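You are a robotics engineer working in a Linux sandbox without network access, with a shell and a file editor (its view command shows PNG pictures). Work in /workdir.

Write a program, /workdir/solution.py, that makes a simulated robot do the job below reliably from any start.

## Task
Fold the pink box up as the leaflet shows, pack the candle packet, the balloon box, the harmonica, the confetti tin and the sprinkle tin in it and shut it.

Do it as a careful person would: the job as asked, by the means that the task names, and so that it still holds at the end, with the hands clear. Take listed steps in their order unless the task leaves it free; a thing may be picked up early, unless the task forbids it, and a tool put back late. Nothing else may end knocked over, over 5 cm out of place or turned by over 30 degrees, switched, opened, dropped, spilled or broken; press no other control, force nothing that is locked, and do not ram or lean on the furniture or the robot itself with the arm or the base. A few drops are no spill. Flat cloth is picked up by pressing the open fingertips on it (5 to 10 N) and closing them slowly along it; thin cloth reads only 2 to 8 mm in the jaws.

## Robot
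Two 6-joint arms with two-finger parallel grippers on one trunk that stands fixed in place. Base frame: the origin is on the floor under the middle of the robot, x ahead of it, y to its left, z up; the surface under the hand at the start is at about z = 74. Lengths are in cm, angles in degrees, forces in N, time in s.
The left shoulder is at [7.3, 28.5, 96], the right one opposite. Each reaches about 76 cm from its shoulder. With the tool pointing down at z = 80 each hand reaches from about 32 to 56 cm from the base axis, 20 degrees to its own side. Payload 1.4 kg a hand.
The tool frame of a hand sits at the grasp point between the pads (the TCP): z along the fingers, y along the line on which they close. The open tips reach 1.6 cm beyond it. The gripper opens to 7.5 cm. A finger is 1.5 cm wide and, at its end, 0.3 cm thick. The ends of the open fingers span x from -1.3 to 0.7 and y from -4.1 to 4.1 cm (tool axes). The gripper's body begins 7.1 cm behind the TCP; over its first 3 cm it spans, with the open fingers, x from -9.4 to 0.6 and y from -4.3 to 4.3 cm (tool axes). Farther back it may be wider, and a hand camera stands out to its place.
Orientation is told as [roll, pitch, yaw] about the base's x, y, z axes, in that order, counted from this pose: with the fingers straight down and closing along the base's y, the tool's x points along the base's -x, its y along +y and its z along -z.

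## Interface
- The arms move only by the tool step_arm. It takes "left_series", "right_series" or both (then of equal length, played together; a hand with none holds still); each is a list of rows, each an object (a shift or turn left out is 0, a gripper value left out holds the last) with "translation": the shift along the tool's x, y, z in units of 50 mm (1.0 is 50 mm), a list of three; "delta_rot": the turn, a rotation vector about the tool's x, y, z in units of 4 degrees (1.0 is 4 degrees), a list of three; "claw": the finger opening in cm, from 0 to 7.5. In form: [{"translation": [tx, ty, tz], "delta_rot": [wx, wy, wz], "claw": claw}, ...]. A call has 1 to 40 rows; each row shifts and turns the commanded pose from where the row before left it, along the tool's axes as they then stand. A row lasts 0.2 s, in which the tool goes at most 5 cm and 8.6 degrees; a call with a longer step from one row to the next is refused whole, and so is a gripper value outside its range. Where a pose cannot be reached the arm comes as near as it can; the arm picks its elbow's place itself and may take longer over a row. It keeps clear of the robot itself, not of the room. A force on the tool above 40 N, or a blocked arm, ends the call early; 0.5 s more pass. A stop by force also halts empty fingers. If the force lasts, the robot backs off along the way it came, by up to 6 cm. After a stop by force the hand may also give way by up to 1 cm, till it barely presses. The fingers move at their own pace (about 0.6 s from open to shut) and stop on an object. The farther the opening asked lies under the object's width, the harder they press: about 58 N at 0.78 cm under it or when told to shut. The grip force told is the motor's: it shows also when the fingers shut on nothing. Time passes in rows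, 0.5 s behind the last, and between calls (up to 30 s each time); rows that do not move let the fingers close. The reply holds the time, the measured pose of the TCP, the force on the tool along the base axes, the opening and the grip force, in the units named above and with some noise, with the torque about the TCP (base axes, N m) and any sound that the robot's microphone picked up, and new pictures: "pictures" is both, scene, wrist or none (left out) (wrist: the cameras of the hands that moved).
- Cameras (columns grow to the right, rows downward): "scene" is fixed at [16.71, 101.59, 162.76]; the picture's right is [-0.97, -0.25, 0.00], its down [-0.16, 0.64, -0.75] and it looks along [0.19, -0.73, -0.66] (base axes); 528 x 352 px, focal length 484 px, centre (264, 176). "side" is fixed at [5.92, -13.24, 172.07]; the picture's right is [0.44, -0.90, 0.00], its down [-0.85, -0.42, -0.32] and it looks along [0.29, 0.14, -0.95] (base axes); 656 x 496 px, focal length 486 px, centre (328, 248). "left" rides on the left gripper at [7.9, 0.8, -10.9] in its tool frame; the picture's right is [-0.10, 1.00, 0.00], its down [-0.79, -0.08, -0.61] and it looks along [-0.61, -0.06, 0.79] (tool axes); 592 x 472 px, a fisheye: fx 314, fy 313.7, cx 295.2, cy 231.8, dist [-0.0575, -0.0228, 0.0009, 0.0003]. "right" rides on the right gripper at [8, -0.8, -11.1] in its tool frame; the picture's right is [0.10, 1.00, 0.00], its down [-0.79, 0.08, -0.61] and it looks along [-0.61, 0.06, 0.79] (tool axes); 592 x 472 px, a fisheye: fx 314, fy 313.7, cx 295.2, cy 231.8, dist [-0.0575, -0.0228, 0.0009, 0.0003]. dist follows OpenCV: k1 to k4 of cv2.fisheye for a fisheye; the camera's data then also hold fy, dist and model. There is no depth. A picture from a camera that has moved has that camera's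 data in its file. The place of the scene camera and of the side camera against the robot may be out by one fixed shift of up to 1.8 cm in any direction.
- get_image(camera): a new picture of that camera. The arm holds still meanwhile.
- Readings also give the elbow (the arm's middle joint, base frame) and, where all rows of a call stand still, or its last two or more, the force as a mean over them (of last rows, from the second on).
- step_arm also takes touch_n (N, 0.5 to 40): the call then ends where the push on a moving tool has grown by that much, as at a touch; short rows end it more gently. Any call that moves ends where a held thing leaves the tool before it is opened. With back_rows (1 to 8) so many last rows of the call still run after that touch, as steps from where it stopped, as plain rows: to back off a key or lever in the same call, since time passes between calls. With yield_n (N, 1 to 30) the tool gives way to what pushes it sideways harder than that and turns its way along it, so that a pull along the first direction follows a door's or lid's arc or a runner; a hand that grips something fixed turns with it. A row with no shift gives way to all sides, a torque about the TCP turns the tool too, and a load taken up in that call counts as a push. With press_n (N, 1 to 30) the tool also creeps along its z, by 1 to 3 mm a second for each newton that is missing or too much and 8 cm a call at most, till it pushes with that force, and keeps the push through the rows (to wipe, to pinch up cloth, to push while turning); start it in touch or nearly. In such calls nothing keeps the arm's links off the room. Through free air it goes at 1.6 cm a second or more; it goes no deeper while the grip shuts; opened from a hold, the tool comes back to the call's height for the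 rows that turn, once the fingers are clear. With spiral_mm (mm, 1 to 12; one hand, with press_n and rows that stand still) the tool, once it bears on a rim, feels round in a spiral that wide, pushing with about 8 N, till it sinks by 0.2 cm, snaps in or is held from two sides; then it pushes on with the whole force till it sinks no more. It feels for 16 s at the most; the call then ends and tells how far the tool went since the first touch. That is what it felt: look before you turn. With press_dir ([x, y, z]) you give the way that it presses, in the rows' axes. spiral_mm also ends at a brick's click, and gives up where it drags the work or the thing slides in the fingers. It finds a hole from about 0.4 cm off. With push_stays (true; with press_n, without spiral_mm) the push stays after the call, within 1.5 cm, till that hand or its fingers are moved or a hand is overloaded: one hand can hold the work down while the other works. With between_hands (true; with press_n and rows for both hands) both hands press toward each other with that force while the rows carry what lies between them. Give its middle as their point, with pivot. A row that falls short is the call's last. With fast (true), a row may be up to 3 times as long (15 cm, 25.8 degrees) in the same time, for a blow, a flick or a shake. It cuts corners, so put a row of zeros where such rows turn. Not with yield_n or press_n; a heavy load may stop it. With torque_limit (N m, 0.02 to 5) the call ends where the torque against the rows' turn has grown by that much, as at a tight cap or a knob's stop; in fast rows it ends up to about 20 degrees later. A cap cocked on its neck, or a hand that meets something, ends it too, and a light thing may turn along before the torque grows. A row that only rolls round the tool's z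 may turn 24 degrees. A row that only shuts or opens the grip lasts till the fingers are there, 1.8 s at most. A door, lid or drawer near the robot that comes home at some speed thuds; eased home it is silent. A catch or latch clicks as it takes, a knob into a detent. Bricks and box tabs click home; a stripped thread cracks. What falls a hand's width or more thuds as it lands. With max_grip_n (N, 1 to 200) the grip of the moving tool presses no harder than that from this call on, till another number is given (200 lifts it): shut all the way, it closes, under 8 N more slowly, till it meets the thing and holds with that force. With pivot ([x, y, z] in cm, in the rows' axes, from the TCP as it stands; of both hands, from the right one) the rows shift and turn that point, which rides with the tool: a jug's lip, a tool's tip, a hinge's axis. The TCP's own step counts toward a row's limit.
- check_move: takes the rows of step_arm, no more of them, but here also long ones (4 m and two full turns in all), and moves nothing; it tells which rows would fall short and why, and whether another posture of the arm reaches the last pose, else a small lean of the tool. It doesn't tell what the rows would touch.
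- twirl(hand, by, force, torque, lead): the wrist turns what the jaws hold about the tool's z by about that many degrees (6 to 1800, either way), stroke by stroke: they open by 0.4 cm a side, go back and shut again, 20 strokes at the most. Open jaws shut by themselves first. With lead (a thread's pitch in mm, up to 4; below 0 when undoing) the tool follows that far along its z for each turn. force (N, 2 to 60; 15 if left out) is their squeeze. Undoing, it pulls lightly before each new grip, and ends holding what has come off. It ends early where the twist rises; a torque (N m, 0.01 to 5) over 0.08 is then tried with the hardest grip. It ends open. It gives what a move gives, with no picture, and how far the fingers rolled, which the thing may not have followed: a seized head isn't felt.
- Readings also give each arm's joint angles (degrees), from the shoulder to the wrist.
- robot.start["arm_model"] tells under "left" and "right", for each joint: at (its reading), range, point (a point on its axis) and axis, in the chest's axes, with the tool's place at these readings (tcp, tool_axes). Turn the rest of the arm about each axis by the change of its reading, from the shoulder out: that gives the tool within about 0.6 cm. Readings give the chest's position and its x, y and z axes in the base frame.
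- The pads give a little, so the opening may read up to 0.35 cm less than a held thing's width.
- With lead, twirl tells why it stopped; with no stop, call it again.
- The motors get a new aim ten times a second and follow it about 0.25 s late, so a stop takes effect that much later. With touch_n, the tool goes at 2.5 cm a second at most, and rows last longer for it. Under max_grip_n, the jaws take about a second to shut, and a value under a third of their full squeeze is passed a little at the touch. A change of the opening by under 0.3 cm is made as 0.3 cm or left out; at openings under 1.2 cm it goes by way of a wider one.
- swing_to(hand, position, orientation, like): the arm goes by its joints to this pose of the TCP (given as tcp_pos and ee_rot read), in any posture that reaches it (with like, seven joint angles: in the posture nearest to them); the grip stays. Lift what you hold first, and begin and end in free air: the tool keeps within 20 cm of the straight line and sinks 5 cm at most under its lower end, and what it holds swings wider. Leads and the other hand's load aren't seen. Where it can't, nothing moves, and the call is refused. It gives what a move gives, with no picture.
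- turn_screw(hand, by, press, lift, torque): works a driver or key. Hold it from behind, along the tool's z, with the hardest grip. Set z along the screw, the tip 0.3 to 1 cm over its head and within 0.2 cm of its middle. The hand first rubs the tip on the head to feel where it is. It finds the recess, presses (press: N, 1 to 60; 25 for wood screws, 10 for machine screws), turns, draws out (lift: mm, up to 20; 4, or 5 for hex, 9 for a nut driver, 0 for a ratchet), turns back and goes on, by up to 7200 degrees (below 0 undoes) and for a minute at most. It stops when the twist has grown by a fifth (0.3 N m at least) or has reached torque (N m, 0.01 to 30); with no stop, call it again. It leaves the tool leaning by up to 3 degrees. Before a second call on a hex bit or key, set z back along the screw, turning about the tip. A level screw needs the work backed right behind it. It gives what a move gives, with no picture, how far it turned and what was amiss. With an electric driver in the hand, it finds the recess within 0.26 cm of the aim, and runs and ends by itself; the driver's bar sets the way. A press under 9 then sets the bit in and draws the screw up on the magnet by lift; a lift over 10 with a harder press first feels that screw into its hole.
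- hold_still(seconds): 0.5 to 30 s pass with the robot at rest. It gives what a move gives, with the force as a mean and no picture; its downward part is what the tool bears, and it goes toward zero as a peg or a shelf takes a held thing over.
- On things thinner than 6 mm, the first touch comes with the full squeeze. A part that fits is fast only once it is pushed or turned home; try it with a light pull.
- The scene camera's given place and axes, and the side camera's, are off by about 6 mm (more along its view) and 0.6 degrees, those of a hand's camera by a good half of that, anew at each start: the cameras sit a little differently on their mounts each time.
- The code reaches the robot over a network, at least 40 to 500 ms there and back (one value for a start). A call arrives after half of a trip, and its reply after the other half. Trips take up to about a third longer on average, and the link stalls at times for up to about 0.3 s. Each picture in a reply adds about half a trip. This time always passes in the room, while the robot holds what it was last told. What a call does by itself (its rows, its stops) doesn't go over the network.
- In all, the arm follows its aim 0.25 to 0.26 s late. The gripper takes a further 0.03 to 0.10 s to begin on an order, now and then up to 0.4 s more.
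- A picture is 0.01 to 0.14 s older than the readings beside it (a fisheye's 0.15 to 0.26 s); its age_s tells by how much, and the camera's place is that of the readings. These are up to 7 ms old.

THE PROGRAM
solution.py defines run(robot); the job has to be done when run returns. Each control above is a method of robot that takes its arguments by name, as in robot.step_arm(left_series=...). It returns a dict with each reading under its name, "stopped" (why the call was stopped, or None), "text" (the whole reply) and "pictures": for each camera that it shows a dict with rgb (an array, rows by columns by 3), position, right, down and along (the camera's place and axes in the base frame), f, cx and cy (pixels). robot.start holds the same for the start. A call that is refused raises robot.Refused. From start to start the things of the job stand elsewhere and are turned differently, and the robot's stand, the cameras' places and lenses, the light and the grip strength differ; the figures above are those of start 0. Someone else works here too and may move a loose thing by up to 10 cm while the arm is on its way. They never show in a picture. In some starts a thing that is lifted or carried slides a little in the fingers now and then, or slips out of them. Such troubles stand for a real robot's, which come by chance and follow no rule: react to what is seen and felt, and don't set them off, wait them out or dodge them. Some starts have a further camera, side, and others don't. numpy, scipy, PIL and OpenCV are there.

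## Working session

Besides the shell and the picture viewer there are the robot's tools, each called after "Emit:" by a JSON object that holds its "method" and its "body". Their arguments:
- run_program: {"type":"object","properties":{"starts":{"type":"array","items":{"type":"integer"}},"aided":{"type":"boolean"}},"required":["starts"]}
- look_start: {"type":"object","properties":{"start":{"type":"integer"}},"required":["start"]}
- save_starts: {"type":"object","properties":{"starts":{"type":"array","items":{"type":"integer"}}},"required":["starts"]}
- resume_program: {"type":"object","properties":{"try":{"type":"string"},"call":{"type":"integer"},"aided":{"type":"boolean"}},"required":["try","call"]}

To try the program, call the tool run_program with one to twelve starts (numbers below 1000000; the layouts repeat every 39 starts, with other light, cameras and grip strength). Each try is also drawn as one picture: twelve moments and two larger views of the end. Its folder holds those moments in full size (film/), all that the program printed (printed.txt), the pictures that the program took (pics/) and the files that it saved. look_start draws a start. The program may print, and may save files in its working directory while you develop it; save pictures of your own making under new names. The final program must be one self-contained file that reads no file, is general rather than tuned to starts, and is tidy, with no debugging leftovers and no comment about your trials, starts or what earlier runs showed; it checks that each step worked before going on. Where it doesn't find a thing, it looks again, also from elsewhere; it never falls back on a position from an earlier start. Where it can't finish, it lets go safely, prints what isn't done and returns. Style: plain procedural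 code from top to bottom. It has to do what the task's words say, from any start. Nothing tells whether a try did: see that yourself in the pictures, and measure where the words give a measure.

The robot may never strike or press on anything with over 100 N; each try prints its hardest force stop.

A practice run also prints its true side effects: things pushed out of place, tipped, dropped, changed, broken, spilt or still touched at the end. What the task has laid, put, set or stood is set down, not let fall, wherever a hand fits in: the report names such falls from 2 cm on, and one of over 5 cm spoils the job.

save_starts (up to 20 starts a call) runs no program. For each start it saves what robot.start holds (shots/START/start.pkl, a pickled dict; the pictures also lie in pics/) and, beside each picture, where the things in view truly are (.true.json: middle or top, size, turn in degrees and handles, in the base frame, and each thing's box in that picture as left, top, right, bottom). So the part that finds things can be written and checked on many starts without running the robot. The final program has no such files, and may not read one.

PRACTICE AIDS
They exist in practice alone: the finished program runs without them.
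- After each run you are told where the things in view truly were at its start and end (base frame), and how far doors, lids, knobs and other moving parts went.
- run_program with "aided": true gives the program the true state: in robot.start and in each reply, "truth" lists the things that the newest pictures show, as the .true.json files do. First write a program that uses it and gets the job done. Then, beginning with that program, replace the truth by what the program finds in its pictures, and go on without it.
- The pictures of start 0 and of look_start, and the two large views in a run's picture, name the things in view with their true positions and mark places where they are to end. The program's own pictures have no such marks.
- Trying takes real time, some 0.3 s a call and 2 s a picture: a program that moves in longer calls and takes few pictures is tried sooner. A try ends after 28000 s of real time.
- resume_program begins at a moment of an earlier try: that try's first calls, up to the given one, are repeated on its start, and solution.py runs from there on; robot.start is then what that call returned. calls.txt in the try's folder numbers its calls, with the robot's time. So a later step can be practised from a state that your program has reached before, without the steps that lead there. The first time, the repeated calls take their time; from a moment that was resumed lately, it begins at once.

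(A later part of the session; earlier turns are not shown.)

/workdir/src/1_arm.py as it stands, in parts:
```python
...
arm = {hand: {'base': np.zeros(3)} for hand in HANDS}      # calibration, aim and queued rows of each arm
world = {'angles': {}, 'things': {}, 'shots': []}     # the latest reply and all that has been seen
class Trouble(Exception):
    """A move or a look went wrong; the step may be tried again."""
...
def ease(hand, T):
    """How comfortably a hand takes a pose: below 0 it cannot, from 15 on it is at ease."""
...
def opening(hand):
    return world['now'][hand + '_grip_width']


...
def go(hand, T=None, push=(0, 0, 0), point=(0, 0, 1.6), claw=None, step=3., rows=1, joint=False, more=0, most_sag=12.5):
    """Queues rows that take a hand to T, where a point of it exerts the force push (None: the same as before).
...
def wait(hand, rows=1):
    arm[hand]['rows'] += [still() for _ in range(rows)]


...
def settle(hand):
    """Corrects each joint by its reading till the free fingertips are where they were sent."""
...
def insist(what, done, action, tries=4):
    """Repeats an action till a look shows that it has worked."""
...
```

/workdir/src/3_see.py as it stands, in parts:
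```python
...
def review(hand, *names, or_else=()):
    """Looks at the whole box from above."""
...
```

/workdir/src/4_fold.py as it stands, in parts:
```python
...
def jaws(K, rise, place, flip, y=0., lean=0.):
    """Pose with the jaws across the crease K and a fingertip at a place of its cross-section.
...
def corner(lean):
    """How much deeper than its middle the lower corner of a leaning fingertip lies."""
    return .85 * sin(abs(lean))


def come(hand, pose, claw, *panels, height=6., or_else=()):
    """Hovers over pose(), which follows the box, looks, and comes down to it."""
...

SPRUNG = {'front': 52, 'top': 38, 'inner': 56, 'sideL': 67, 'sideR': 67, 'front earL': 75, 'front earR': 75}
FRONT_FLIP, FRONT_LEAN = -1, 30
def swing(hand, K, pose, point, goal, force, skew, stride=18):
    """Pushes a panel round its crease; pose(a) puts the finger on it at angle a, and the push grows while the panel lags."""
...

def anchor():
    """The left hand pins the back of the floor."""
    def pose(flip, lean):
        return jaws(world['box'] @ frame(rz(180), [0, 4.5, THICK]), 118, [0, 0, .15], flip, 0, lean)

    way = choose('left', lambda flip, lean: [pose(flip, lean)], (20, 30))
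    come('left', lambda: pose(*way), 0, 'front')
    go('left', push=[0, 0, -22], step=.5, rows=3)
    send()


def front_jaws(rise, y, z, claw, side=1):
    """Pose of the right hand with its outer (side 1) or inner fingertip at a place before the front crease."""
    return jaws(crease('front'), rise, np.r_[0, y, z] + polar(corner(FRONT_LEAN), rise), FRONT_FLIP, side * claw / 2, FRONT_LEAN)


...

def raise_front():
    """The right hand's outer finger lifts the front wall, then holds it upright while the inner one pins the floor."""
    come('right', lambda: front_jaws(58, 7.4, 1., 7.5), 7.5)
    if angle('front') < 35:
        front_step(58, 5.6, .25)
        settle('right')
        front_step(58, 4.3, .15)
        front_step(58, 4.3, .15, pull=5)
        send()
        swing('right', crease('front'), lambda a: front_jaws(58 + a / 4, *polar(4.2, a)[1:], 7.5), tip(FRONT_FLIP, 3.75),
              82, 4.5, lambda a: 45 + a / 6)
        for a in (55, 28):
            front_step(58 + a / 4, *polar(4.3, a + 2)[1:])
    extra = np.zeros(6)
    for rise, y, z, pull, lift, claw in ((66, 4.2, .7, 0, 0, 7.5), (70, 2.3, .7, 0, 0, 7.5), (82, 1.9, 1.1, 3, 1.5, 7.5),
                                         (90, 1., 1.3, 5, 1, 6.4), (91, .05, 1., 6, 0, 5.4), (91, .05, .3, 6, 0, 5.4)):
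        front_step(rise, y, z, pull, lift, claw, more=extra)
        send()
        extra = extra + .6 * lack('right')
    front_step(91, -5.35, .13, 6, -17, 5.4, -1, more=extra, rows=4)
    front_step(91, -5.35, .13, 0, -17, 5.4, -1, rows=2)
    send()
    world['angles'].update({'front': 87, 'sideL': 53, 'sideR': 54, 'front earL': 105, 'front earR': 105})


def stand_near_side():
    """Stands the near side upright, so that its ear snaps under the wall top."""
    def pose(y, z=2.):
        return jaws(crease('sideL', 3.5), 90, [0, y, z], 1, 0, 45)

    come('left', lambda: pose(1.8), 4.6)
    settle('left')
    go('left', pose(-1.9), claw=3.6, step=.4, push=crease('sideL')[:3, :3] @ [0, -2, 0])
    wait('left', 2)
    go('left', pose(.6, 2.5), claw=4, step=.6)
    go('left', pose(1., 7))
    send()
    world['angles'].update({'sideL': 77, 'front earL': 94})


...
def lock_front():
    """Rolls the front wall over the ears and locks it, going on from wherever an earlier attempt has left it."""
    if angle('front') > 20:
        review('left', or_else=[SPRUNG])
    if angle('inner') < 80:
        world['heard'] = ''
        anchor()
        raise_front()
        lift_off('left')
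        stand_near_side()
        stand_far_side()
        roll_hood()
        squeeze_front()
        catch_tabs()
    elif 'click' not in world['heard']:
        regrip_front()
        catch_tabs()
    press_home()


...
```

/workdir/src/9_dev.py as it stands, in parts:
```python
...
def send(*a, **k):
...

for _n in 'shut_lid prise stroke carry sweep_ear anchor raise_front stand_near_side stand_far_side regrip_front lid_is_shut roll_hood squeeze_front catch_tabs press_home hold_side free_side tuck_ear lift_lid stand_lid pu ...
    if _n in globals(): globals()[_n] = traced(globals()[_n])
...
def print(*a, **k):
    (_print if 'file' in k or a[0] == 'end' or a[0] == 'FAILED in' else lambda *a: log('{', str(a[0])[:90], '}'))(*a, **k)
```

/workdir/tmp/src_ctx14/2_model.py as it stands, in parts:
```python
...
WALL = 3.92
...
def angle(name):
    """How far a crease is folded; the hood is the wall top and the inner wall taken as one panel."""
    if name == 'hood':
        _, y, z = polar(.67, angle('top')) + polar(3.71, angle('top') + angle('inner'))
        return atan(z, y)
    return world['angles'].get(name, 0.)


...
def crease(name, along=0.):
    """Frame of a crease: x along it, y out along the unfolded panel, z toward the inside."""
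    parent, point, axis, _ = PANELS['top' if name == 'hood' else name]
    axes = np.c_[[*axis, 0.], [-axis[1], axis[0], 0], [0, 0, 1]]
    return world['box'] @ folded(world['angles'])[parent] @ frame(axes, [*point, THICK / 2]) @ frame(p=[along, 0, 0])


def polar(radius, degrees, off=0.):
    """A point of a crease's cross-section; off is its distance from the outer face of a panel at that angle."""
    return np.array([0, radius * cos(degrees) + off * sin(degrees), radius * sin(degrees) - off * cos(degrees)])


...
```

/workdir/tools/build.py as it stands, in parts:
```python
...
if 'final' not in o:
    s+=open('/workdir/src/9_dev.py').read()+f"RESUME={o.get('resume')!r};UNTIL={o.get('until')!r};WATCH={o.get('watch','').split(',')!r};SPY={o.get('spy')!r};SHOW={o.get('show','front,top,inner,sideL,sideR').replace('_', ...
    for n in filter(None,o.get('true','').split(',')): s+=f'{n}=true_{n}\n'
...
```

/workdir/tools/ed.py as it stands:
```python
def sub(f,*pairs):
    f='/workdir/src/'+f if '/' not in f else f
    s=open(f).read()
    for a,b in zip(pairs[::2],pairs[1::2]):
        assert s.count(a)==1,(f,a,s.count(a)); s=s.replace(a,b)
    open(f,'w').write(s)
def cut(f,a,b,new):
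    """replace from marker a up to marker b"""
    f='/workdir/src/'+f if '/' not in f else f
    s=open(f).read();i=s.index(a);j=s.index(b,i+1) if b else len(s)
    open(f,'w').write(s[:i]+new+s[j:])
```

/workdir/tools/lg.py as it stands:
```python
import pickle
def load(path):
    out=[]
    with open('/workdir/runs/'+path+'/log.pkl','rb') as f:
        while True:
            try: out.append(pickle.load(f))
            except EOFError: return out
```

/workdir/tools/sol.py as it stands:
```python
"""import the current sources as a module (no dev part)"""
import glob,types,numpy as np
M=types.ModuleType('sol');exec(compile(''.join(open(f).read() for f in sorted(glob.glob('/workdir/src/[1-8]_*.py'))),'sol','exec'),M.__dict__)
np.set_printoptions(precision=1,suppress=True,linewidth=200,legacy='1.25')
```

```bash
cd /workdir && sed -n '165,237p' src/3_see.py; python - <<'E'
import sys;sys.path.insert(0,'/workdir/tools')
from sol import *
import pickle
a,w,n=pickle.load(open('/workdir/runs/123_start49/258_raise_front.ck','rb'))
M.arm.update(a);M.world.update(w)
for x in (38,41,45):
  M.world['box'][0,3]=x
  for lean in (30,20,10,0):
    print(x,lean,[[round(M.ease('right',M.jaws(M.crease('front'),aa+h,M.polar(3.92,aa)+M.polar(1.5,aa+h),fl,0,lean))) for aa,h in ((0,45),(0,50),(0,58),(30,40),(70,25),(80,20))] for fl in (-1,1)])
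E
```

```text
def agreement(picture, camera, angles):
    return float(picture['evidence'][draw(picture, camera, angles)[0] > 0].sum())


def slide(picture, camera, angles, reach):
    """The camera's pose after a search for how far the box has slid and turned."""
    points, owner, _, normal = (part[::3] for part in expected_edges(picture, camera, angles))
    points = placed(np.array(list(folded(angles).values())), points, owner)
    steps = np.arange(-reach, reach + .1, .4)
    shifts, fits = np.array([(x, y, 0) for x in steps for y in steps]), []
    for yaw in 3.5 * steps:
        pixels = project(picture, camera, points @ rz(yaw).T + shifts[:, None])
        score = np.minimum(sample(picture['soft'], pixels - 5 * normal, 0), -sample(picture['soft'], pixels + 5 * normal, 0)).clip(0).sum(1)
        score -= np.hypot(np.linalg.norm(shifts, axis=1), yaw / 4)
        fits.append((score.max(), inv(frame(rz(yaw), shifts[score.argmax()])) @ camera))
    return max(fits, key=lambda fit: fit[0])[1]


def scan(picture, camera, angles, names):
    """The angles, with those of one or two creases set as they agree best with the picture."""
    trials = [dict(zip(names, values)) for values in product(np.arange(0, 121, 4. * len(names)), repeat=len(names))]
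    return {**angles, **max(trials, key=lambda trial: agreement(picture, camera, {**angles, **trial})
                            - 2 * sum(abs(a - angle(name)) for name, a in trial.items()))}


def fit_box(picture, camera, names, or_else):
    """Camera and angles, when the named creases may have been folded to any angle, and the counts of borders that fit and do not."""
    def merit(fit):
        return fit[3] - .7 * fit[4] - .1 * sum(abs(fit[1].get(name, 0) - angle(name)) for name in names)

    loose = {name: 20 if name in names else .3 if name in LOCKED and angle('inner') > 80 else 3
             for name in PANELS if name in names or abs(angle(name)) > 4}
    guesses = [world['angles']] + [{**world['angles'], **angles} for angles in or_else]
    if names:
        guesses += [scan(picture, camera, world['angles'], names[:2])] + [{**world['angles'], names[0]: a} for a in range(8, 100, 15)]
    fits = [fit_edges(picture, slide(picture, camera, angles, 3.2), angles, loose, (8, 5, 3), DOUBT) for angles in guesses]
    camera, angles, *_ = max(fits, key=merit)
    for name in names:
        fits.append(fit_edges(picture, camera, scan(picture, camera, angles, [name]), loose, (5, 3, 3), DOUBT))
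        camera, angles, *_ = max(fits, key=merit)
    camera, angles, _, hits, misses = fit_edges(picture, camera, angles, loose, (3, 3), DOUBT)
    return camera, angles, hits, misses


def look(hand, *names, or_else=()):
    """Finds anew where the box is and how far the named creases are folded; or_else lists other states that it may be in.

    Where the picture is not as expected, the hand looks again from higher up and searches more widely. Returns the picture.
    """
    send()
    names, claw = ['top' if name == 'hood' else name for name in names], arm[hand]['claw']
    for again, least in enumerate((1.2, 1., .7)):
        if again:
            go(hand, above(hand, arm[hand]['aim'], 5), claw=7.5)
            send(rest=2)
        picture, boxes = take(hand), [world['box']]
        if again:
            boxes.append(match_box(picture, eye(hand), world['box'], range(-40, 41, 4))[1])
        camera, angles, hits, misses = max((fit_box(picture, inv(box) @ eye(hand), names, or_else) for box in boxes),
                                           key=lambda fit: fit[2] - .7 * fit[3])
        world['quality'] = hits, misses
        if hits > max(35, least * misses):
            break
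    else:
        raise Trouble('the box does not look as it should')
    if again:
        go(hand, claw=claw, rows=3)
    tips, box = put(where(hand), [0, 0, 1.6]), eye(hand) @ inv(camera)
    box = at(rz(yaw_of(box)), tips, put(inv(box), tips))
    world.update(box=frame(box[:3, :3], [*box[:2, 3], TABLE]), angles=angles)
    return picture

Traceback (most recent call last):
  File "<stdin>", line 4, in <module>
FileNotFoundError: [Errno 2] No such file or directory: '/workdir/runs/123_start49/258_raise_front.ck'
```

```bash
cd /workdir && ls runs/123_start49/*.ck | xargs -n1 basename | sort -n | tr '\n' ' '; python - <<'E'
import sys;sys.path.insert(0,'/workdir/tools')
from sol import *
import pickle
a,w,n=pickle.load(open('/workdir/runs/123_start49/259_raise_front.ck','rb'))
M.arm.update(a);M.world.update(w)
for x in (38,41,45):
  M.world['box'][0,3]=x
  for lean in (30,20,10):
    print(x,lean,[[round(M.ease('right',M.jaws(M.crease('front'),aa+h,M.polar(3.92,aa)+M.polar(1.5,aa+h),fl,0,lean))) for aa,h in ((0,45),(0,50),(0,58),(30,40),(70,25),(80,20))] for fl in (-1,1)])
E
```

```text
clear_way.ck crease_hood.ck fold_front_ears.ck prepare.ck raise_sides.ck 33_scan_table.ck 45_move_thing.ck 55_move_thing.ck 67_move_thing.ck 78_move_thing.ck 90_move_thing.ck 102_move_thing.ck 116_prise.ck 124_stroke.ck 127_stroke.ck 130_stroke.ck 133_stroke.ck 136_stroke.ck 148_prise.ck 155_stroke.ck 158_stroke.ck 161_stroke.ck 164_carry.ck 173_stroke.ck 176_stroke.ck 180_carry.ck 185_sweep_ear.ck 191_sweep_ear.ck 201_prise.ck 207_stroke.ck 210_stroke.ck 213_stroke.ck 216_stroke.ck 219_stroke.ck 223_carry.ck 231_carry.ck 256_anchor.ck 259_raise_front.ck 284_stand_far_side.ck 293_roll_hood.ck 300_squeeze_front.ck 306_catch_tabs.ck 331_catch_tabs.ck 354_raise_front.ck 380_anchor.ck 38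 30 [[15, 15, 15, 15, 15, 15], [0, -2, -4, -5, -4, -3]]
38 20 [[15, 15, 15, 15, 15, 15], [-4, -6, -7, -8, -5, -4]]
38 10 [[15, 15, 15, 15, 15, 8], [-10, -11, -12, -12, -6, -5]]
41 30 [[15, 15, 15, 15, 15, 15], [-2, -4, -7, -9, -8, -7]]
41 20 [[15, 15, 15, 15, 15, 15], [-7, -8, -10, -11, -8, -7]]
41 10 [[15, 15, 15, 15, 13, -99], [-13, -14, -15, -15, -10, -8]]
45 30 [[15, 15, 15, 15, 15, 15], [-5, -8, -10, -13, -13, -12]]
45 20 [[15, 15, 15, 15, 15, -99], [-10, -12, -14, -15, -13, -11]]
45 10 [[15, 15, 15, 15, -99, -99], [-16, -18, -19, -19, -14, -12]]
```

```bash
cd /workdir && cp -r src tmp/src_ctx15 && python - <<'E'
import sys;sys.path.insert(0,'tools')
from ed import *
cut('src/4_fold.py','def raise_front():','    extra = np.zeros(6)','''def crease_front():
    """The right hand takes the hood and pulls the front wall up by it, so that a finger finds room under the wall."""
    def pose(a, out=0.):
        rise = a + np.interp(a, (0, 75), (52, 22))
        return jaws(crease('front'), rise, polar(WALL, a) + polar(1.1 + corner(FRONT_LEAN) + out, rise), FRONT_FLIP, 0, FRONT_LEAN)

    come('right', lambda: pose(angle('front'), 3.8), 4.5, height=2)
    go('right', pose(angle('front')), claw=2.6, step=.9)
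    settle('right')
    go('right', claw=0)
    wait('right', 3)
    send()
    if not .03 < opening('right') < 1:
        raise Trouble('the hood is not between the fingers')
    swing('right', crease('front'), pose, (0, 0, 1.6), 75, 4, lambda a: 0)
    for a in (55, 35):
        go('right', pose(a), step=.6)
    go('right', claw=5, step=1, rows=3)
    go('right', pose(35, 4.5), claw=7.5)
    world['angles']['front'] = 32


def hold_front():
    """The right hand's outer finger holds the front wall upright while the inner one pins the floor."""
    come('right', lambda: front_jaws(66, 5, 1.5, 7.5), 7.5, 'front', height=5)
    if angle('front') < 22:
        raise Trouble('the front wall lies too flat')
''')
sub('src/4_fold.py','''        anchor()
        raise_front()
''','''        anchor()
        if angle('front') < 25:
            crease_front()
        hold_front()
''','''    come('left', lambda: pose(1.8), 4.6)
''','''    come('left', lambda: pose(1.8), 4.6, or_else=[FALLEN])
    if angle('front') < 70:
        raise Trouble('the front wall has slipped off the finger')
''','''SPRUNG = {''','''FALLEN = {'front': 28, 'top': 52, 'inner': 0, 'sideL': 55, 'sideR': 55, 'front earL': 60, 'front earR': 60}
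SPRUNG = {''',"review('left', or_else=[SPRUNG])","review('left', or_else=[SPRUNG, FALLEN])")
sub('src/9_dev.py','anchor raise_front','anchor crease_front hold_front')
E
sed -n '/^def crease_front/,/^def stand_near/p' src/4_fold.py | tail -22
cat > dev/lock.py <<'E'
def first():
    insist('locking the front wall', lambda: world.get('locked'), lock_front)
E
grep -n "^2[5-6][0-9]" runs/123_start49/calls.txt | head -12; python tools/build.py resume=123_start49/256_anchor extra=dev/lock.py until=first
```

```text
    go('right', pose(35, 4.5), claw=7.5)
    world['angles']['front'] = 32


def hold_front():
    """The right hand's outer finger holds the front wall upright while the inner one pins the floor."""
    come('right', lambda: front_jaws(66, 5, 1.5, 7.5), 7.5, 'front', height=5)
    if angle('front') < 22:
        raise Trouble('the front wall lies too flat')
    extra = np.zeros(6)
    for rise, y, z, pull, lift, claw in ((66, 4.2, .7, 0, 0, 7.5), (70, 2.3, .7, 0, 0, 7.5), (82, 1.9, 1.1, 3, 1.5, 7.5),
                                         (90, 1., 1.3, 5, 1, 6.4), (91, .05, 1., 6, 0, 5.4), (91, .05, .3, 6, 0, 5.4)):
        front_step(rise, y, z, pull, lift, claw, more=extra)
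        send()
        extra = extra + .6 * lack('right')
    front_step(91, -5.35, .13, 6, -17, 5.4, -1, more=extra, rows=4)
    front_step(91, -5.35, .13, 0, -17, 5.4, -1, rows=2)
    send()
    world['angles'].update({'front': 87, 'sideL': 53, 'sideR': 54, 'front earL': 105, 'front earR': 105})


def stand_near_side():
250:250 635.3 s step_arm
251:251 635.4 s get_image
252:252 641.0 s step_arm
253:253 641.1 s get_image
254:254 645.5 s step_arm
255:255 645.7 s get_image
256:256 652.9 s step_arm
257:257 656.0 s step_arm
258:258 656.1 s get_image
259:259 659.9 s step_arm
260:260 664.6 s step_arm
261:261 664.7 s get_image
```

Emit:
{"method": "resume_program", "body": {"try": "123_start49", "call": 256, "aided": true}}

```text
start 49: the program ran to its end; ended at 859 s after 100 calls; force stops 1, the hardest at 40 N; side effects: none; picture: runs/124_start49/film.png
truly, at the start (base frame, cm): pink box middle [41.7, 27.8, 74.1], turned -35.0 degrees; candle packet middle [32.7, -8.4, 74.8], turned -154.0 degrees; pink box inside top [41.8, 27.9, 74.3], turned -35.0 degrees; balloon box middle [57.7, 7.6, 74.9], turned -94.0 degrees; harmonica middle [48.6, 1.2, 74.8], turned 98.0 degrees; confetti tin middle [54.7, -9.2, 74.8], turned 98.0 degrees; sprinkle tin middle [29.2, 3.2, 74.9], turned -69.0 degrees; pink box front wall middle [36.7, 20.7, 74.1], turned to -0.0 degrees (shut 90.0, open 0.0); pink box left front ear middle [27.2, 27.3, 74.1], turned to 0.0 degrees (shut 90.0, open 0.0); pink box wall top middle [35.4, 18.8, 74.1], turned to -0.0 degrees (shut 90.0, open 0.0); pink box inner wall middle [34.1, 17.0, 74.1], turned to 0.0 degrees (shut 90.0, open 0.0); pink box left side middle [32.2, 34.5, 74.1], turned to 0.0 degrees (shut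 90.0, open 0.0); pink box right front ear middle [46.1, 13.9, 74.1], turned to 0.0 degrees (shut 90.0, open 0.0); pink box left back ear middle [37.2, 41.4, 74.1], turned to 0.0 degrees (shut 90.0, open 0.0); pink box back wall middle [46.7, 34.8, 74.1], turned to -0.0 degrees (shut 90.0, open 0.0); pink box right side middle [51.2, 21.0, 74.1], turned to 0.0 degrees (shut 90.0, open 0.0)
truly, at the end (base frame, cm): pink box middle [37.4, 16.9, 74.2], turned 4.0 degrees; candle packet middle [44.3, -32.0, 74.8], turned -92.0 degrees; pink box inside top [37.3, 17.0, 74.3], turned 4.0 degrees; balloon box middle [42.3, -13.8, 74.9], turned -64.0 degrees; harmonica middle [45.0, -24.0, 74.8], turned 7.0 degrees; confetti tin middle [52.6, -13.8, 74.8], turned 119.0 degrees; sprinkle tin middle [32.3, -18.0, 74.9], turned -102.0 degrees; pink box wall top middle [37.8, 10.5, 78.0], turned to 90.8 degrees (shut 90.0, open 0.0); pink box inner wall middle [37.7, 10.9, 76.1], turned to 88.2 degrees (shut 90.0, open 0.0); pink box front wall middle [37.8, 10.2, 76.1], turned to 89.2 degrees (shut 90.0, open 0.0); pink box right front ear middle [45.0, 11.0, 76.1], turned to 89.5 degrees (shut 90.0, open 0.0); pink box left front ear middle [30.5, 10.1, 76.1], turned to 89.5 degrees (shut 90.0, open 0.0); pink box right side middle [47.0, 17.5, 76.1], turned to 89.0 degrees (shut 90.0, open 0.0); pink box left side middle [27.7, 16.2, 76.1], turned to 89.0 degrees (shut 90.0, open 0.0); pink box back wall middle [36.8, 25.5, 74.1], turned to -0.0 degrees (shut 90.0, open 0.0); pink box right back ear middle [46.4, 26.0, 76.1], turned to 0.7 degrees (shut 90.0, open 0.0)
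truly, parts that move: pink box front wall turns from 90 (shut) to 0 (open) degrees: -0 at the start, -0 to 91.2 on the way, 89.2 at the end; pink box left front ear turns from 90 (shut) to 0 (open) degrees: 0 at the start, 0 to 118.6 on the way, 89.5 at the end; pink box wall top turns from 90 (shut) to 0 (open) degrees: -0 at the start, -0 to 95.8 on the way, 90.8 at the end; pink box inner wall turns from 90 (shut) to 0 (open) degrees: 0 at the start, -5.1 to 108.6 on the way, 88.2 at the end; pink box left side turns from 90 (shut) to 0 (open) degrees: 0 at the start, 0 to 89.6 on the way, 89 at the end; pink box right front ear turns from 90 (shut) to 0 (open) degrees: 0 at the start, 0 to 113 on the way, 89.5 at the end; pink box left back ear turns from 90 (shut) to 0 (open) degrees: 0 at the start, 0 to 0.1 on the way, 0.1 at the end; pink box back wall turns from 90 (shut) to 0 (open) degrees: -0 at the start, -0.1 to 5 on the way, -0 at the end
end 356 {'sL': 89, 'sR': 89, 'feL': 90, 'feR': 90, 'top': 90, 'fr': 89, 'in': 89}
```

```bash
cd /workdir; cat runs/124_start49/trace.txt; echo; python tools/w.py 124_start49 257 356 fr,top,in right,left | cut -c1-130
```

```text
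FIRST 256: anchor [258 fr=0 @41,14/2] crease_front swing(right) >79 hold_front [274 fr=15(32) top=67(44)] { locking the front wall: the front wall lies too flat } recover anchor [282 fr=18(32) top=67(44) @38,16/1] [284 fr=30] hold_front [287 fr=33 @38,16/2] stand_near_side [296 top=40(50) q151/80] stand_far_side [300 top=40(50) sL=83] [307 sR=77] roll_hood swing(left) >222 >222 squeeze_front catch_tabs [329 again] <click, click> { locking the front wall: row 2 (row 2: the arm would meet the other arm; short by 2.5 cm an } recover [350 top=72(83) in=106(96) @37,17/3] press_home [352 top=72(83) in=106(96)] [356 @37,17/4] 
257 fr=0 @41.1,14.2/2 l-0.3,4.5,7.5 F-1,0,-1 w0.0  
259 fr=0 @41.1,14.2/2 l-1.0,5.0,-0.2 F-1,1,-22 w0.0  
260 fr=0 top=55 in=1 @41.1,14.2/2 r-0.4,-13.6,7.8 F0,0,0 w4.5  
262 fr=0 top=55 in=1 @41.1,14.2/2 r-0.4,-11.6,1.2 F0,1,-1 w2.6  
263 fr=0 top=55 in=1 @41.1,14.2/2 r-0.2,-11.5,1.2 F1,1,-1 w2.6  
264 fr=0 top=55 in=1 @41.1,14.2/2 r-0.3,-11.7,1.1 F1,0,1 w2.6  
265 fr=0 top=55 in=1 @41.1,14.2/2 r-0.1,-11.5,1.4 F0,1,1 w2.6  
266 fr=0 top=53 in=-2 @41.1,14.2/2 r-0.1,-11.7,1.2 F1,0,1 w0.2  
267 fr=6 top=52 in=-1 @41.1,14.2/2 r-0.2,-11.2,1.8 F-1,1,3 w0.2  
268 fr=12 top=54 in=-1 @41.1,14.3/2 t2 r-0.1,-11.0,3.0 F0,3,4 w0.2  
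269 fr=14 top=59 in=-1 @41.1,14.3/2 t5 r-0.1,-10.5,4.1 F1,6,2 w0.2  
270 fr=23 top=60 in=-1 @41.1,14.3/2 t5 r-0.2,-9.9,4.8 F2,6,2 w0.2  
271 fr=49 top=44 in=-4 @41.1,14.3/2 t3 r-0.1,-8.7,5.5 F1,7,1 w0.2  
272 fr=73 top=30 in=-5 @41.1,14.3/2 r-0.2,-7.2,5.6 F0,8,1 w0.2  
273 fr=32 top=44 in=-1 @41.1,14.3/2 r-0.3,-8.2,8.6 F0,0,0 w7.5  
275 fr=32 top=44 in=-1 @37.9,16.1/2 l-3.3,5.3,2.5 F0,-1,1 w1.5  
276 fr=32 in=-1 @37.9,16.1/2 r3.0,-10.2,16.0 F1,0,1 w7.5  
277 fr=32 in=-1 @37.9,16.1/2  
278 fr=32 in=-1 @37.9,16.1/2  
279 fr=32 top=44 in=-1 @37.9,16.1/2 l-5.2,22.2,16.3 F1,0,0 w1.5  
280 @37.9,16.1/2 r-7.8,-53.9,16.4 F-2,0,0 w7.5  
281 fr=32 top=44 in=-1 @37.9,16.1/2 l2.9,2.5,7.6 F-1,-1,-1 w0.0  
283 fr=32 in=-1 @37.9,16.1/2 l-0.2,4.7,7.6 F0,0,0 w0.0  
285 fr=32 top=44 @37.9,16.1/2 l-0.5,4.9,-0.0 F1,2,-22 w0.0  
286 fr=32 top=44 in=-1 @37.9,16.1/2 r-0.2,-8.2,8.5 F0,1,0 w7.5  
288 fr=32 top=44 in=-1 @37.9,16.1/2 r-0.0,-7.7,2.6 F1,1,-1 w7.5  
289 fr=32 top=44 in=-1 @37.9,16.1/2 r-0.1,-6.1,2.1 F2,2,-2 w7.5  
290 fr=56 top=44 in=-1 @37.9,16.1/2 r0.0,-4.8,2.7 F1,6,0 w7.5  
291 fr=84 top=44 in=-1 @37.9,16.1/2 r-0.0,-3.6,2.8 F1,7,-2 w6.5  
292 fr=91 top=42 in=-1 @37.9,16.1/2 r0.0,-3.7,1.9 F2,7,-3 w5.4  
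293 fr=91 top=42 in=-1 @37.9,16.1/2 r0.0,-3.6,1.1 F1,6,-4 w5.4  
294 fr=88 top=50 in=1 @37.9,16.2/2 r-0.3,-4.5,0.2 F0,-2,-12 w5.4  
295 fr=88 top=50 in=1 @37.9,16.2/2 l-11.6,3.2,8.1 F1,-1,0 w4.6  
297 fr=88 top=50 in=1 @37.9,16.1/2 l-11.5,3.5,2.2 F0,0,0 w4.6  
298 fr=87 top=50 in=1 @37.9,16.1/2 l-10.9,3.5,7.3 F-1,-1,2 w4.0  
299 fr=87 top=50 in=1 @37.9,16.1/2 l8.9,2.3,7.6 F1,0,1 w7.5  
301 fr=87 top=50 in=1 @37.9,16.1/2 l9.1,2.2,1.6 F1,1,-1 w7.5  
302 fr=87 top=50 in=1 @37.9,16.1/2 l9.1,2.2,1.7 F-1,0,0 w7.5  
303 fr=87 top=50 in=1 @37.9,16.1/2 l9.6,2.2,1.9 F-2,0,1 w7.5  
304 fr=87 top=50 in=1 @37.9,16.1/2 l9.4,2.4,1.8 F0,1,1 w7.5  
305 fr=87 top=50 in=1 @37.9,16.1/2 l7.4,2.5,0.1 F-4,0,-13 w4.3  
306 fr=87 top=50 in=1 @37.9,16.1/2 l9.2,2.6,8.5 F0,0,1 w7.5  
308 fr=87 top=50 in=1 @37.9,16.1/2 l5.6,-5.1,8.3 F0,0,-1 w0.0  
309 fr=87 top=50 in=2 @37.9,16.1/2 l5.6,-4.5,7.0 F1,-1,-2 w0.0  
310 fr=87 top=50 in=9 @37.9,16.1/2 l5.6,-4.1,6.4 F1,1,-5 w0.0  
311 fr=88 top=50 in=18 @37.9,16.1/2 l5.6,-3.6,5.7 F1,0,-6 w0.0  
312 fr=88 top=53 in=20 @37.9,16.1/2 l5.5,-3.8,5.4 F0,-1,-6 w0.0  
313 fr=87 top=55 in=20 @37.9,16.1/2 l5.5,-3.7,5.2 F1,-1,-7 w0.0  
314 fr=88 top=57 in=24 @37.9,16.1/2 l5.4,-3.7,4.8 F0,-1,-8 w0.0  
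315 fr=88 top=60 in=29 @37.9,16.1/2 l5.4,-3.7,4.5 F0,-1,-10 w0.0  
316 fr=87 top=61 in=34 @37.9,16.1/2 l5.4,-3.7,4.2 F1,-3,-9 w0.0  
317 fr=87 top=62 in=36 @37.9,16.1/2 l5.4,-3.7,4.0 F0,-2,-10 w0.0  
318 fr=87 top=63 in=42 @37.9,16.1/2 l5.4,-3.8,3.7 F0,-4,-11 w0.0  
319 fr=87 top=96 in=40 @37.9,16.1/2 l5.3,-4.1,2.0 F0,-4,-9 w0.0  
320 fr=87 top=96 in=36 @37.9,16.1/2 l5.3,-3.9,2.3 F1,-1,-3 w0.0  
321 fr=87 top=96 in=36 @38.0,16.1/2 r0.2,-4.2,1.0 F0,0,0 w5.4  
322 fr=88 top=94 in=48 @38.0,16.4/2 r0.1,-5.4,0.8 F-2,-3,0 w3.2  
323 fr=88 top=94 in=48 @38.0,16.4/2 l5.7,-3.9,6.7 F0,0,1 w0.0  
324 fr=90 top=71 in=107 @37.8,16.2/2 r0.1,-6.4,1.0 F-1,-2,1 w1.0  
325 fr=90 top=72 in=109 @37.8,16.1/2 r0.1,-6.4,0.9 F-1,-2,1 w0.8  
326 fr=90 top=72 in=109 @37.8,16.1/2 l5.9,-6.2,5.9 F-1,0,-1 w0.0  
328 fr=90 top=72 in=109 @37.8,16.1/2 l5.8,-6.4,10.9 F0,-1,0 w7.5  
330 fr=90 top=72 in=109 @37.8,16.1/2 l5.8,-6.4,5.4 F0,0,0 w0.0  
331 fr=90 top=72 in=109 @37.8,16.1/2 l5.7,-6.3,5.3 F-1,-1,1 w0.0  
332 fr=90 top=72 in=109 @37.8,16.1/2 l5.9,-6.3,5.4 F0,1,1 w0.0  
333 fr=90 top=72 in=109 @37.9,16.1/2 l6.1,-6.3,5.6 F0,0,0 w0.0  
334 fr=90 top=72 in=109 @37.6,16.1/2 l6.0,-6.0,3.9 F-1,2,-13 w0.0  
335 fr=90 top=72 in=108 @37.6,16.1/2 r-0.4,-6.5,0.3 F1,0,-14 w0.8  
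336 fr=90 top=73 in=107 @37.6,16.1/2 r-0.4,-6.5,0.3 F0,-1,-12 w0.9  
337 fr=90 top=77 in=104 @37.6,16.1/2 r-0.4,-6.5,0.2 F0,-1,-12 w0.9  
338 fr=90 top=82 in=99 @37.6,16.1/2 r-0.5,-6.5,0.2 F0,-1,-14 w0.9  click, click
339 fr=90 top=82 in=99 @37.6,16.1/2 r-0.4,-6.5,0.2 F-1,-1,-13 w0.9  
340 fr=90 top=83 in=96 @37.6,16.1/3 r0.3,-6.6,0.8 F0,0,1 w7.5  
341 fr=90 top=83 in=96 @37.6,16.1/3 r0.4,-6.7,7.7 F0,0,1 w7.5  
342 fr=90 top=83 in=96 @37.6,16.1/3 r0.4,-6.8,11.2 F-1,0,0 w7.5 l6.0,-6.2,4.1 F1,1,-5 w0.0  
343 fr=89 top=83 in=96 @37.4,16.9/4 l5.9,-6.8,9.5 F0,0,1 w1.5  
344 fr=89 top=83 in=96 @37.4,16.9/4  
345 fr=89 top=83 in=96 @37.4,16.9/4  
346 fr=89 top=83 in=96 @37.4,16.9/4 l-3.9,21.6,16.4 F-1,1,0 w1.5  
347 @37.4,16.9/4 r-9.3,-54.4,16.3 F-2,0,0 w7.5  
348 fr=89 top=83 in=96 @37.4,16.9/4 l0.4,-2.8,17.0 F1,-1,0 w7.5  
349 fr=89 top=83 in=96 @37.4,16.9/4 l0.4,-2.8,17.0 F1,-1,1 w7.5  
351 fr=89 top=83 in=96 @37.4,16.9/4 l-0.2,-5.8,11.4 F0,1,1 w0.0  
353 fr=89 top=83 in=96 @37.4,16.9/4 l0.1,-6.0,5.5 F0,0,0 w0.0  
354 fr=89 top=91 in=88 @37.4,16.9/4 l-0.4,-5.8,3.5 F0,0,-30 w0.0  
355 fr=89 top=91 in=88 @37.4,16.9/4 l0.0,-5.8,12.0 F0,0,0 w0.0  
```

```bash
cd /workdir && python - <<'E'
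import sys,glob;sys.path.insert(0,'/workdir/tools')
from lg import load
for d in sorted(glob.glob('runs/11[678]_*')+glob.glob('runs/12[34]_*')):
    for e in load(d[5:]):
        if e[0]=='call' and e[2]=='step_arm':
            r=e[4]
            for k,v in r.items():
                if 'reach' in k: print(d[5:],e[1],[(a[0],len(b)) for a,b in e[3].items() if 'series' in a],k[:70],'|',str(v)[:230])
E
grep -n "arm would meet\|out of reach" runs/11[78]_*/trace.txt | grep -oE "runs/[0-9a-z_]+|[a-z_()]+ (\[[^]]*\] )*\{[^}]*(meet|reach)[^}]*\}" | head -30
```

```text
116_start23 77 [('l', 9)] left hand out of reach, approached as far as the arm can | row 7 (row 7: the arm would meet the robot's body; short by 0.4 cm and 1.0 degrees)
116_start23 86 [('l', 9)] left hand out of reach, approached as far as the arm can | row 7 (row 7: the arm would meet the robot's body; short by 0.4 cm and 1.0 degrees)
116_start23 95 [('l', 9)] left hand out of reach, approached as far as the arm can | row 7 (row 7: the arm would meet the robot's body; short by 0.4 cm and 1.0 degrees)
116_start23 107 [('l', 9)] left hand out of reach, approached as far as the arm can | row 7 (row 7: the arm would meet the robot's body; short by 0.6 cm and 1.0 degrees)
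116_start23 117 [('l', 9)] left hand out of reach, approached as far as the arm can | row 7 (row 7: the arm would meet the robot's body; short by 0.6 cm and 1.0 degrees)
116_start23 129 [('l', 9)] left hand out of reach, approached as far as the arm can | row 7 (row 7: the arm would meet the robot's body; short by 0.4 cm and 1.0 degrees)
116_start23 141 [('l', 9)] left hand out of reach, approached as far as the arm can | row 7 (row 7: the arm would meet the robot's body; short by 0.5 cm and 1.0 degrees)
116_start23 153 [('l', 9)] left hand out of reach, approached as far as the arm can | row 7 (row 7: the arm would meet the robot's body; short by 0.4 cm and 1.0 degrees)
116_start23 163 [('l', 9)] left hand out of reach, approached as far as the arm can | row 7 (row 7: the arm would meet the robot's body; short by 0.4 cm and 1.0 degrees)
116_start23 172 [('l', 9)] left hand out of reach, approached as far as the arm can | row 7 (row 7: the arm would meet the robot's body; short by 0.5 cm and 1.0 degrees)
116_start23 182 [('l', 9)] left hand out of reach, approached as far as the arm can | row 8 (row 8: the arm would meet the robot's body; short by 0.7 cm and 2.0 degrees)
116_start23 191 [('l', 9)] left hand out of reach, approached as far as the arm can | row 7 (row 7: the arm would meet the robot's body; short by 0.5 cm and 1.0 degrees)
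116_start23 200 [('l', 9)] left hand out of reach, approached as far as the arm can | row 7 (row 7: the arm would meet the robot's body; short by 0.5 cm and 1.0 degrees)
116_start23 209 [('l', 9)] left hand out of reach, approached as far as the arm can | row 7 (row 7: the arm would meet the robot's body; short by 0.6 cm and 1.0 degrees)
117_start30 58 [('r', 3)] right hand out of reach, approached as far as the arm can | row 1 (row 1: the arm would meet the robot's body; short by 2.8 cm and 1.0 degrees)
117_start30 62 [('r', 14)] right hand out of reach, approached as far as the arm can | row 13 (row 13: the arm would meet the robot's body; short by 0.4 cm and 0.0 degrees)
117_start30 70 [('r', 2)] right hand out of reach, approached as far as the arm can | row 1 (row 1: the arm would meet the robot's body; short by 0.6 cm and 1.0 degrees)
117_start30 74 [('r', 14)] right hand out of reach, approached as far as the arm can | row 12 (row 12: the arm would meet the robot's body; short by 0.5 cm and 1.0 degrees)
117_start30 80 [('r', 3)] right hand out of reach, approached as far as the arm can | row 1 (row 1: the arm would meet the robot's body; short by 1.8 cm and 0.0 degrees)
117_start30 84 [('r', 14)] right hand out of reach, approached as far as the arm can | row 12 (row 12: the arm would meet the robot's body; short by 0.5 cm and 1.0 degrees)
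117_start30 90 [('r', 3)] right hand out of reach, approached as far as the arm can | row 2 (row 2: the arm would meet the robot's body; short by 1.2 cm and 0.0 degrees)
117_start30 93 [('r', 14)] right hand out of reach, approached as far as the arm can | row 13 (row 13: the arm would meet the robot's body; short by 0.3 cm and 0.0 degrees)
118_start0 309 [('l', 11)] left hand out of reach, approached as far as the arm can | row 10 (row 10: the arm would meet the robot's body; short by 0.7 cm and 2.0 degrees)
118_start0 317 [('l', 11)] left hand out of reach, approached as far as the arm can | row 9 (row 9: the arm would meet the robot's body; short by 0.8 cm and 2.0 degrees)
118_start0 325 [('l', 11)] left hand out of reach, approached as far as the arm can | row 9 (row 9: the arm would meet the robot's body; short by 0.6 cm and 1.0 degrees)
118_start0 333 [('l', 11)] left hand out of reach, approached as far as the arm can | row 8 (row 8: the arm would meet the robot's body; short by 0.4 cm and 1.0 degrees)
118_start0 341 [('l', 11)] left hand out of reach, approached as far as the arm can | row 9 (row 9: the arm would meet the robot's body; short by 0.6 cm and 1.0 degrees)
118_start0 349 [('l', 11)] left hand out of reach, approached as far as the arm can | row 8 (row 8: the arm would meet the robot's body; short by 0.3 cm and 1.0 degrees)
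118_start0 357 [('l', 11)] left hand out of reach, approached as far as the arm can | row 8 (row 8: the arm would meet the robot's body; short by 0.3 cm and 1.0 degrees)
118_start0 365 [('l', 11)] left hand out of reach, approached as far as the arm can | row 9 (row 9: the arm would meet the robot's body; short by 0.5 cm and 1.0 degrees)
118_start0 373 [('l', 11)] left hand out of reach, approached as far as the arm can | row 8 (row 8: the arm would meet the robot's body; short by 0.5 cm and 1.0 degrees)
118_start0 381 [('l', 11)] left hand out of reach, approached as far as the arm can | row 8 (row 8: the arm would meet the robot's body; short by 0.4 cm and 1.0 degrees)
118_start0 389 [('l', 11)] left hand out of reach, approached as far as the arm can | row 8 (row 8: the arm would meet the robot's body; short by 0.4 cm and 1.0 degrees)
118_start0 397 [('l', 11)] left hand out of reach, approached as far as the arm can | row 8 (row 8: the arm would meet the robot's body; short by 0.5 cm and 1.0 degrees)
118_start0 405 [('l', 11)] left hand out of reach, approached as far as the arm can | row 8 (row 8: the arm would meet the robot's body; short by 0.4 cm and 1.0 degrees)
118_start2 279 [('r', 36)] right hand out of reach, approached as far as the arm can | row 8 (row 8: the arm would meet the other arm; short by 0.4 cm and 0.0 degrees)
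123_start49 373 [('r', 5)] right hand out of reach, approached as far as the arm can | row 3 (row 3: the arm would meet the other arm; short by 0.9 cm and 1.0 degrees)
123_start49 375 [('r', 10)] right hand out of reach, approached as far as the arm can | row 4 (row 4: the arm would meet the other arm; short by 1.2 cm and 2.0 degrees)
123_start49 376 [('l', 10)] left hand out of reach, approached as far as the arm can | row 4 (row 4: the arm would meet the other arm; short by 1.7 cm and 1.0 degrees)
123_start49 377 [('r', 10)] right hand out of reach, approached as far as the arm can | row 4 (row 4: the arm would meet the other arm; short by 2.5 cm and 1.0 degrees)
123_start49 389 [('l', 19)] left hand out of reach, approached as far as the arm can | row 17 (row 17: the arm would meet the robot's body; short by 1.4 cm and 3.0 degrees)
123_start66 302 [('l', 30), ('r', 30)] right hand out of reach, approached as far as the arm can | row 1 (row 1: the arm would meet the other arm; short by 2.2 cm and 0.0 degrees)
124_start49 342 [('l', 30), ('r', 30)] right hand out of reach, approached as far as the arm can | row 2 (row 2: the arm would meet the other arm; short by 2.5 cm and 0.0 degrees)
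runs/117_start30
) { clearing the table: row 1 (row 1: the arm would meet the robot's body; short by 2.8 cm and }
tin) { clearing the table: row 13 (row 13: the arm would meet the robot's body; short by 0.4 cm a }
) { clearing the table: row 1 (row 1: the arm would meet the robot's body; short by 0.6 cm and }
tin) { clearing the table: row 12 (row 12: the arm would meet the robot's body; short by 0.5 cm a }
) { clearing the table: row 1 (row 1: the arm would meet the robot's body; short by 1.8 cm and }
tin) { clearing the table: row 12 (row 12: the arm would meet the robot's body; short by 0.5 cm a }
) { clearing the table: row 2 (row 2: the arm would meet the robot's body; short by 1.2 cm and }
tin) { clearing the table: row 13 (row 13: the arm would meet the robot's body; short by 0.3 cm a }
runs/118_start0
) { folding the wingL: row 10 (row 10: the arm would meet the robot's body; short by 0.7 cm an }
) { folding the wingL: row 9 (row 9: the arm would meet the robot's body; short by 0.8 cm and  }
) { folding the wingL: row 9 (row 9: the arm would meet the robot's body; short by 0.6 cm and  }
) { folding the wingL: row 8 (row 8: the arm would meet the robot's body; short by 0.4 cm and  }
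) { folding the wingL: row 9 (row 9: the arm would meet the robot's body; short by 0.6 cm and  }
) { folding the wingL: row 8 (row 8: the arm would meet the robot's body; short by 0.3 cm and  }
) { folding the wingL: row 8 (row 8: the arm would meet the robot's body; short by 0.3 cm and  }
) { folding the wingL: row 9 (row 9: the arm would meet the robot's body; short by 0.5 cm and  }
) { folding the wingL: row 8 (row 8: the arm would meet the robot's body; short by 0.5 cm and  }
) { folding the wingL: row 8 (row 8: the arm would meet the robot's body; short by 0.4 cm and  }
) { folding the wingL: row 8 (row 8: the arm would meet the robot's body; short by 0.4 cm and  }
) { folding the wingL: row 8 (row 8: the arm would meet the robot's body; short by 0.5 cm and  }
) { folding the wingL: row 8 (row 8: the arm would meet the robot's body; short by 0.4 cm and  }
runs/118_start2
press_home { locking the front wall: the left hand cannot reach its aim }
press_home { locking the front wall: the left hand cannot reach its aim }
```

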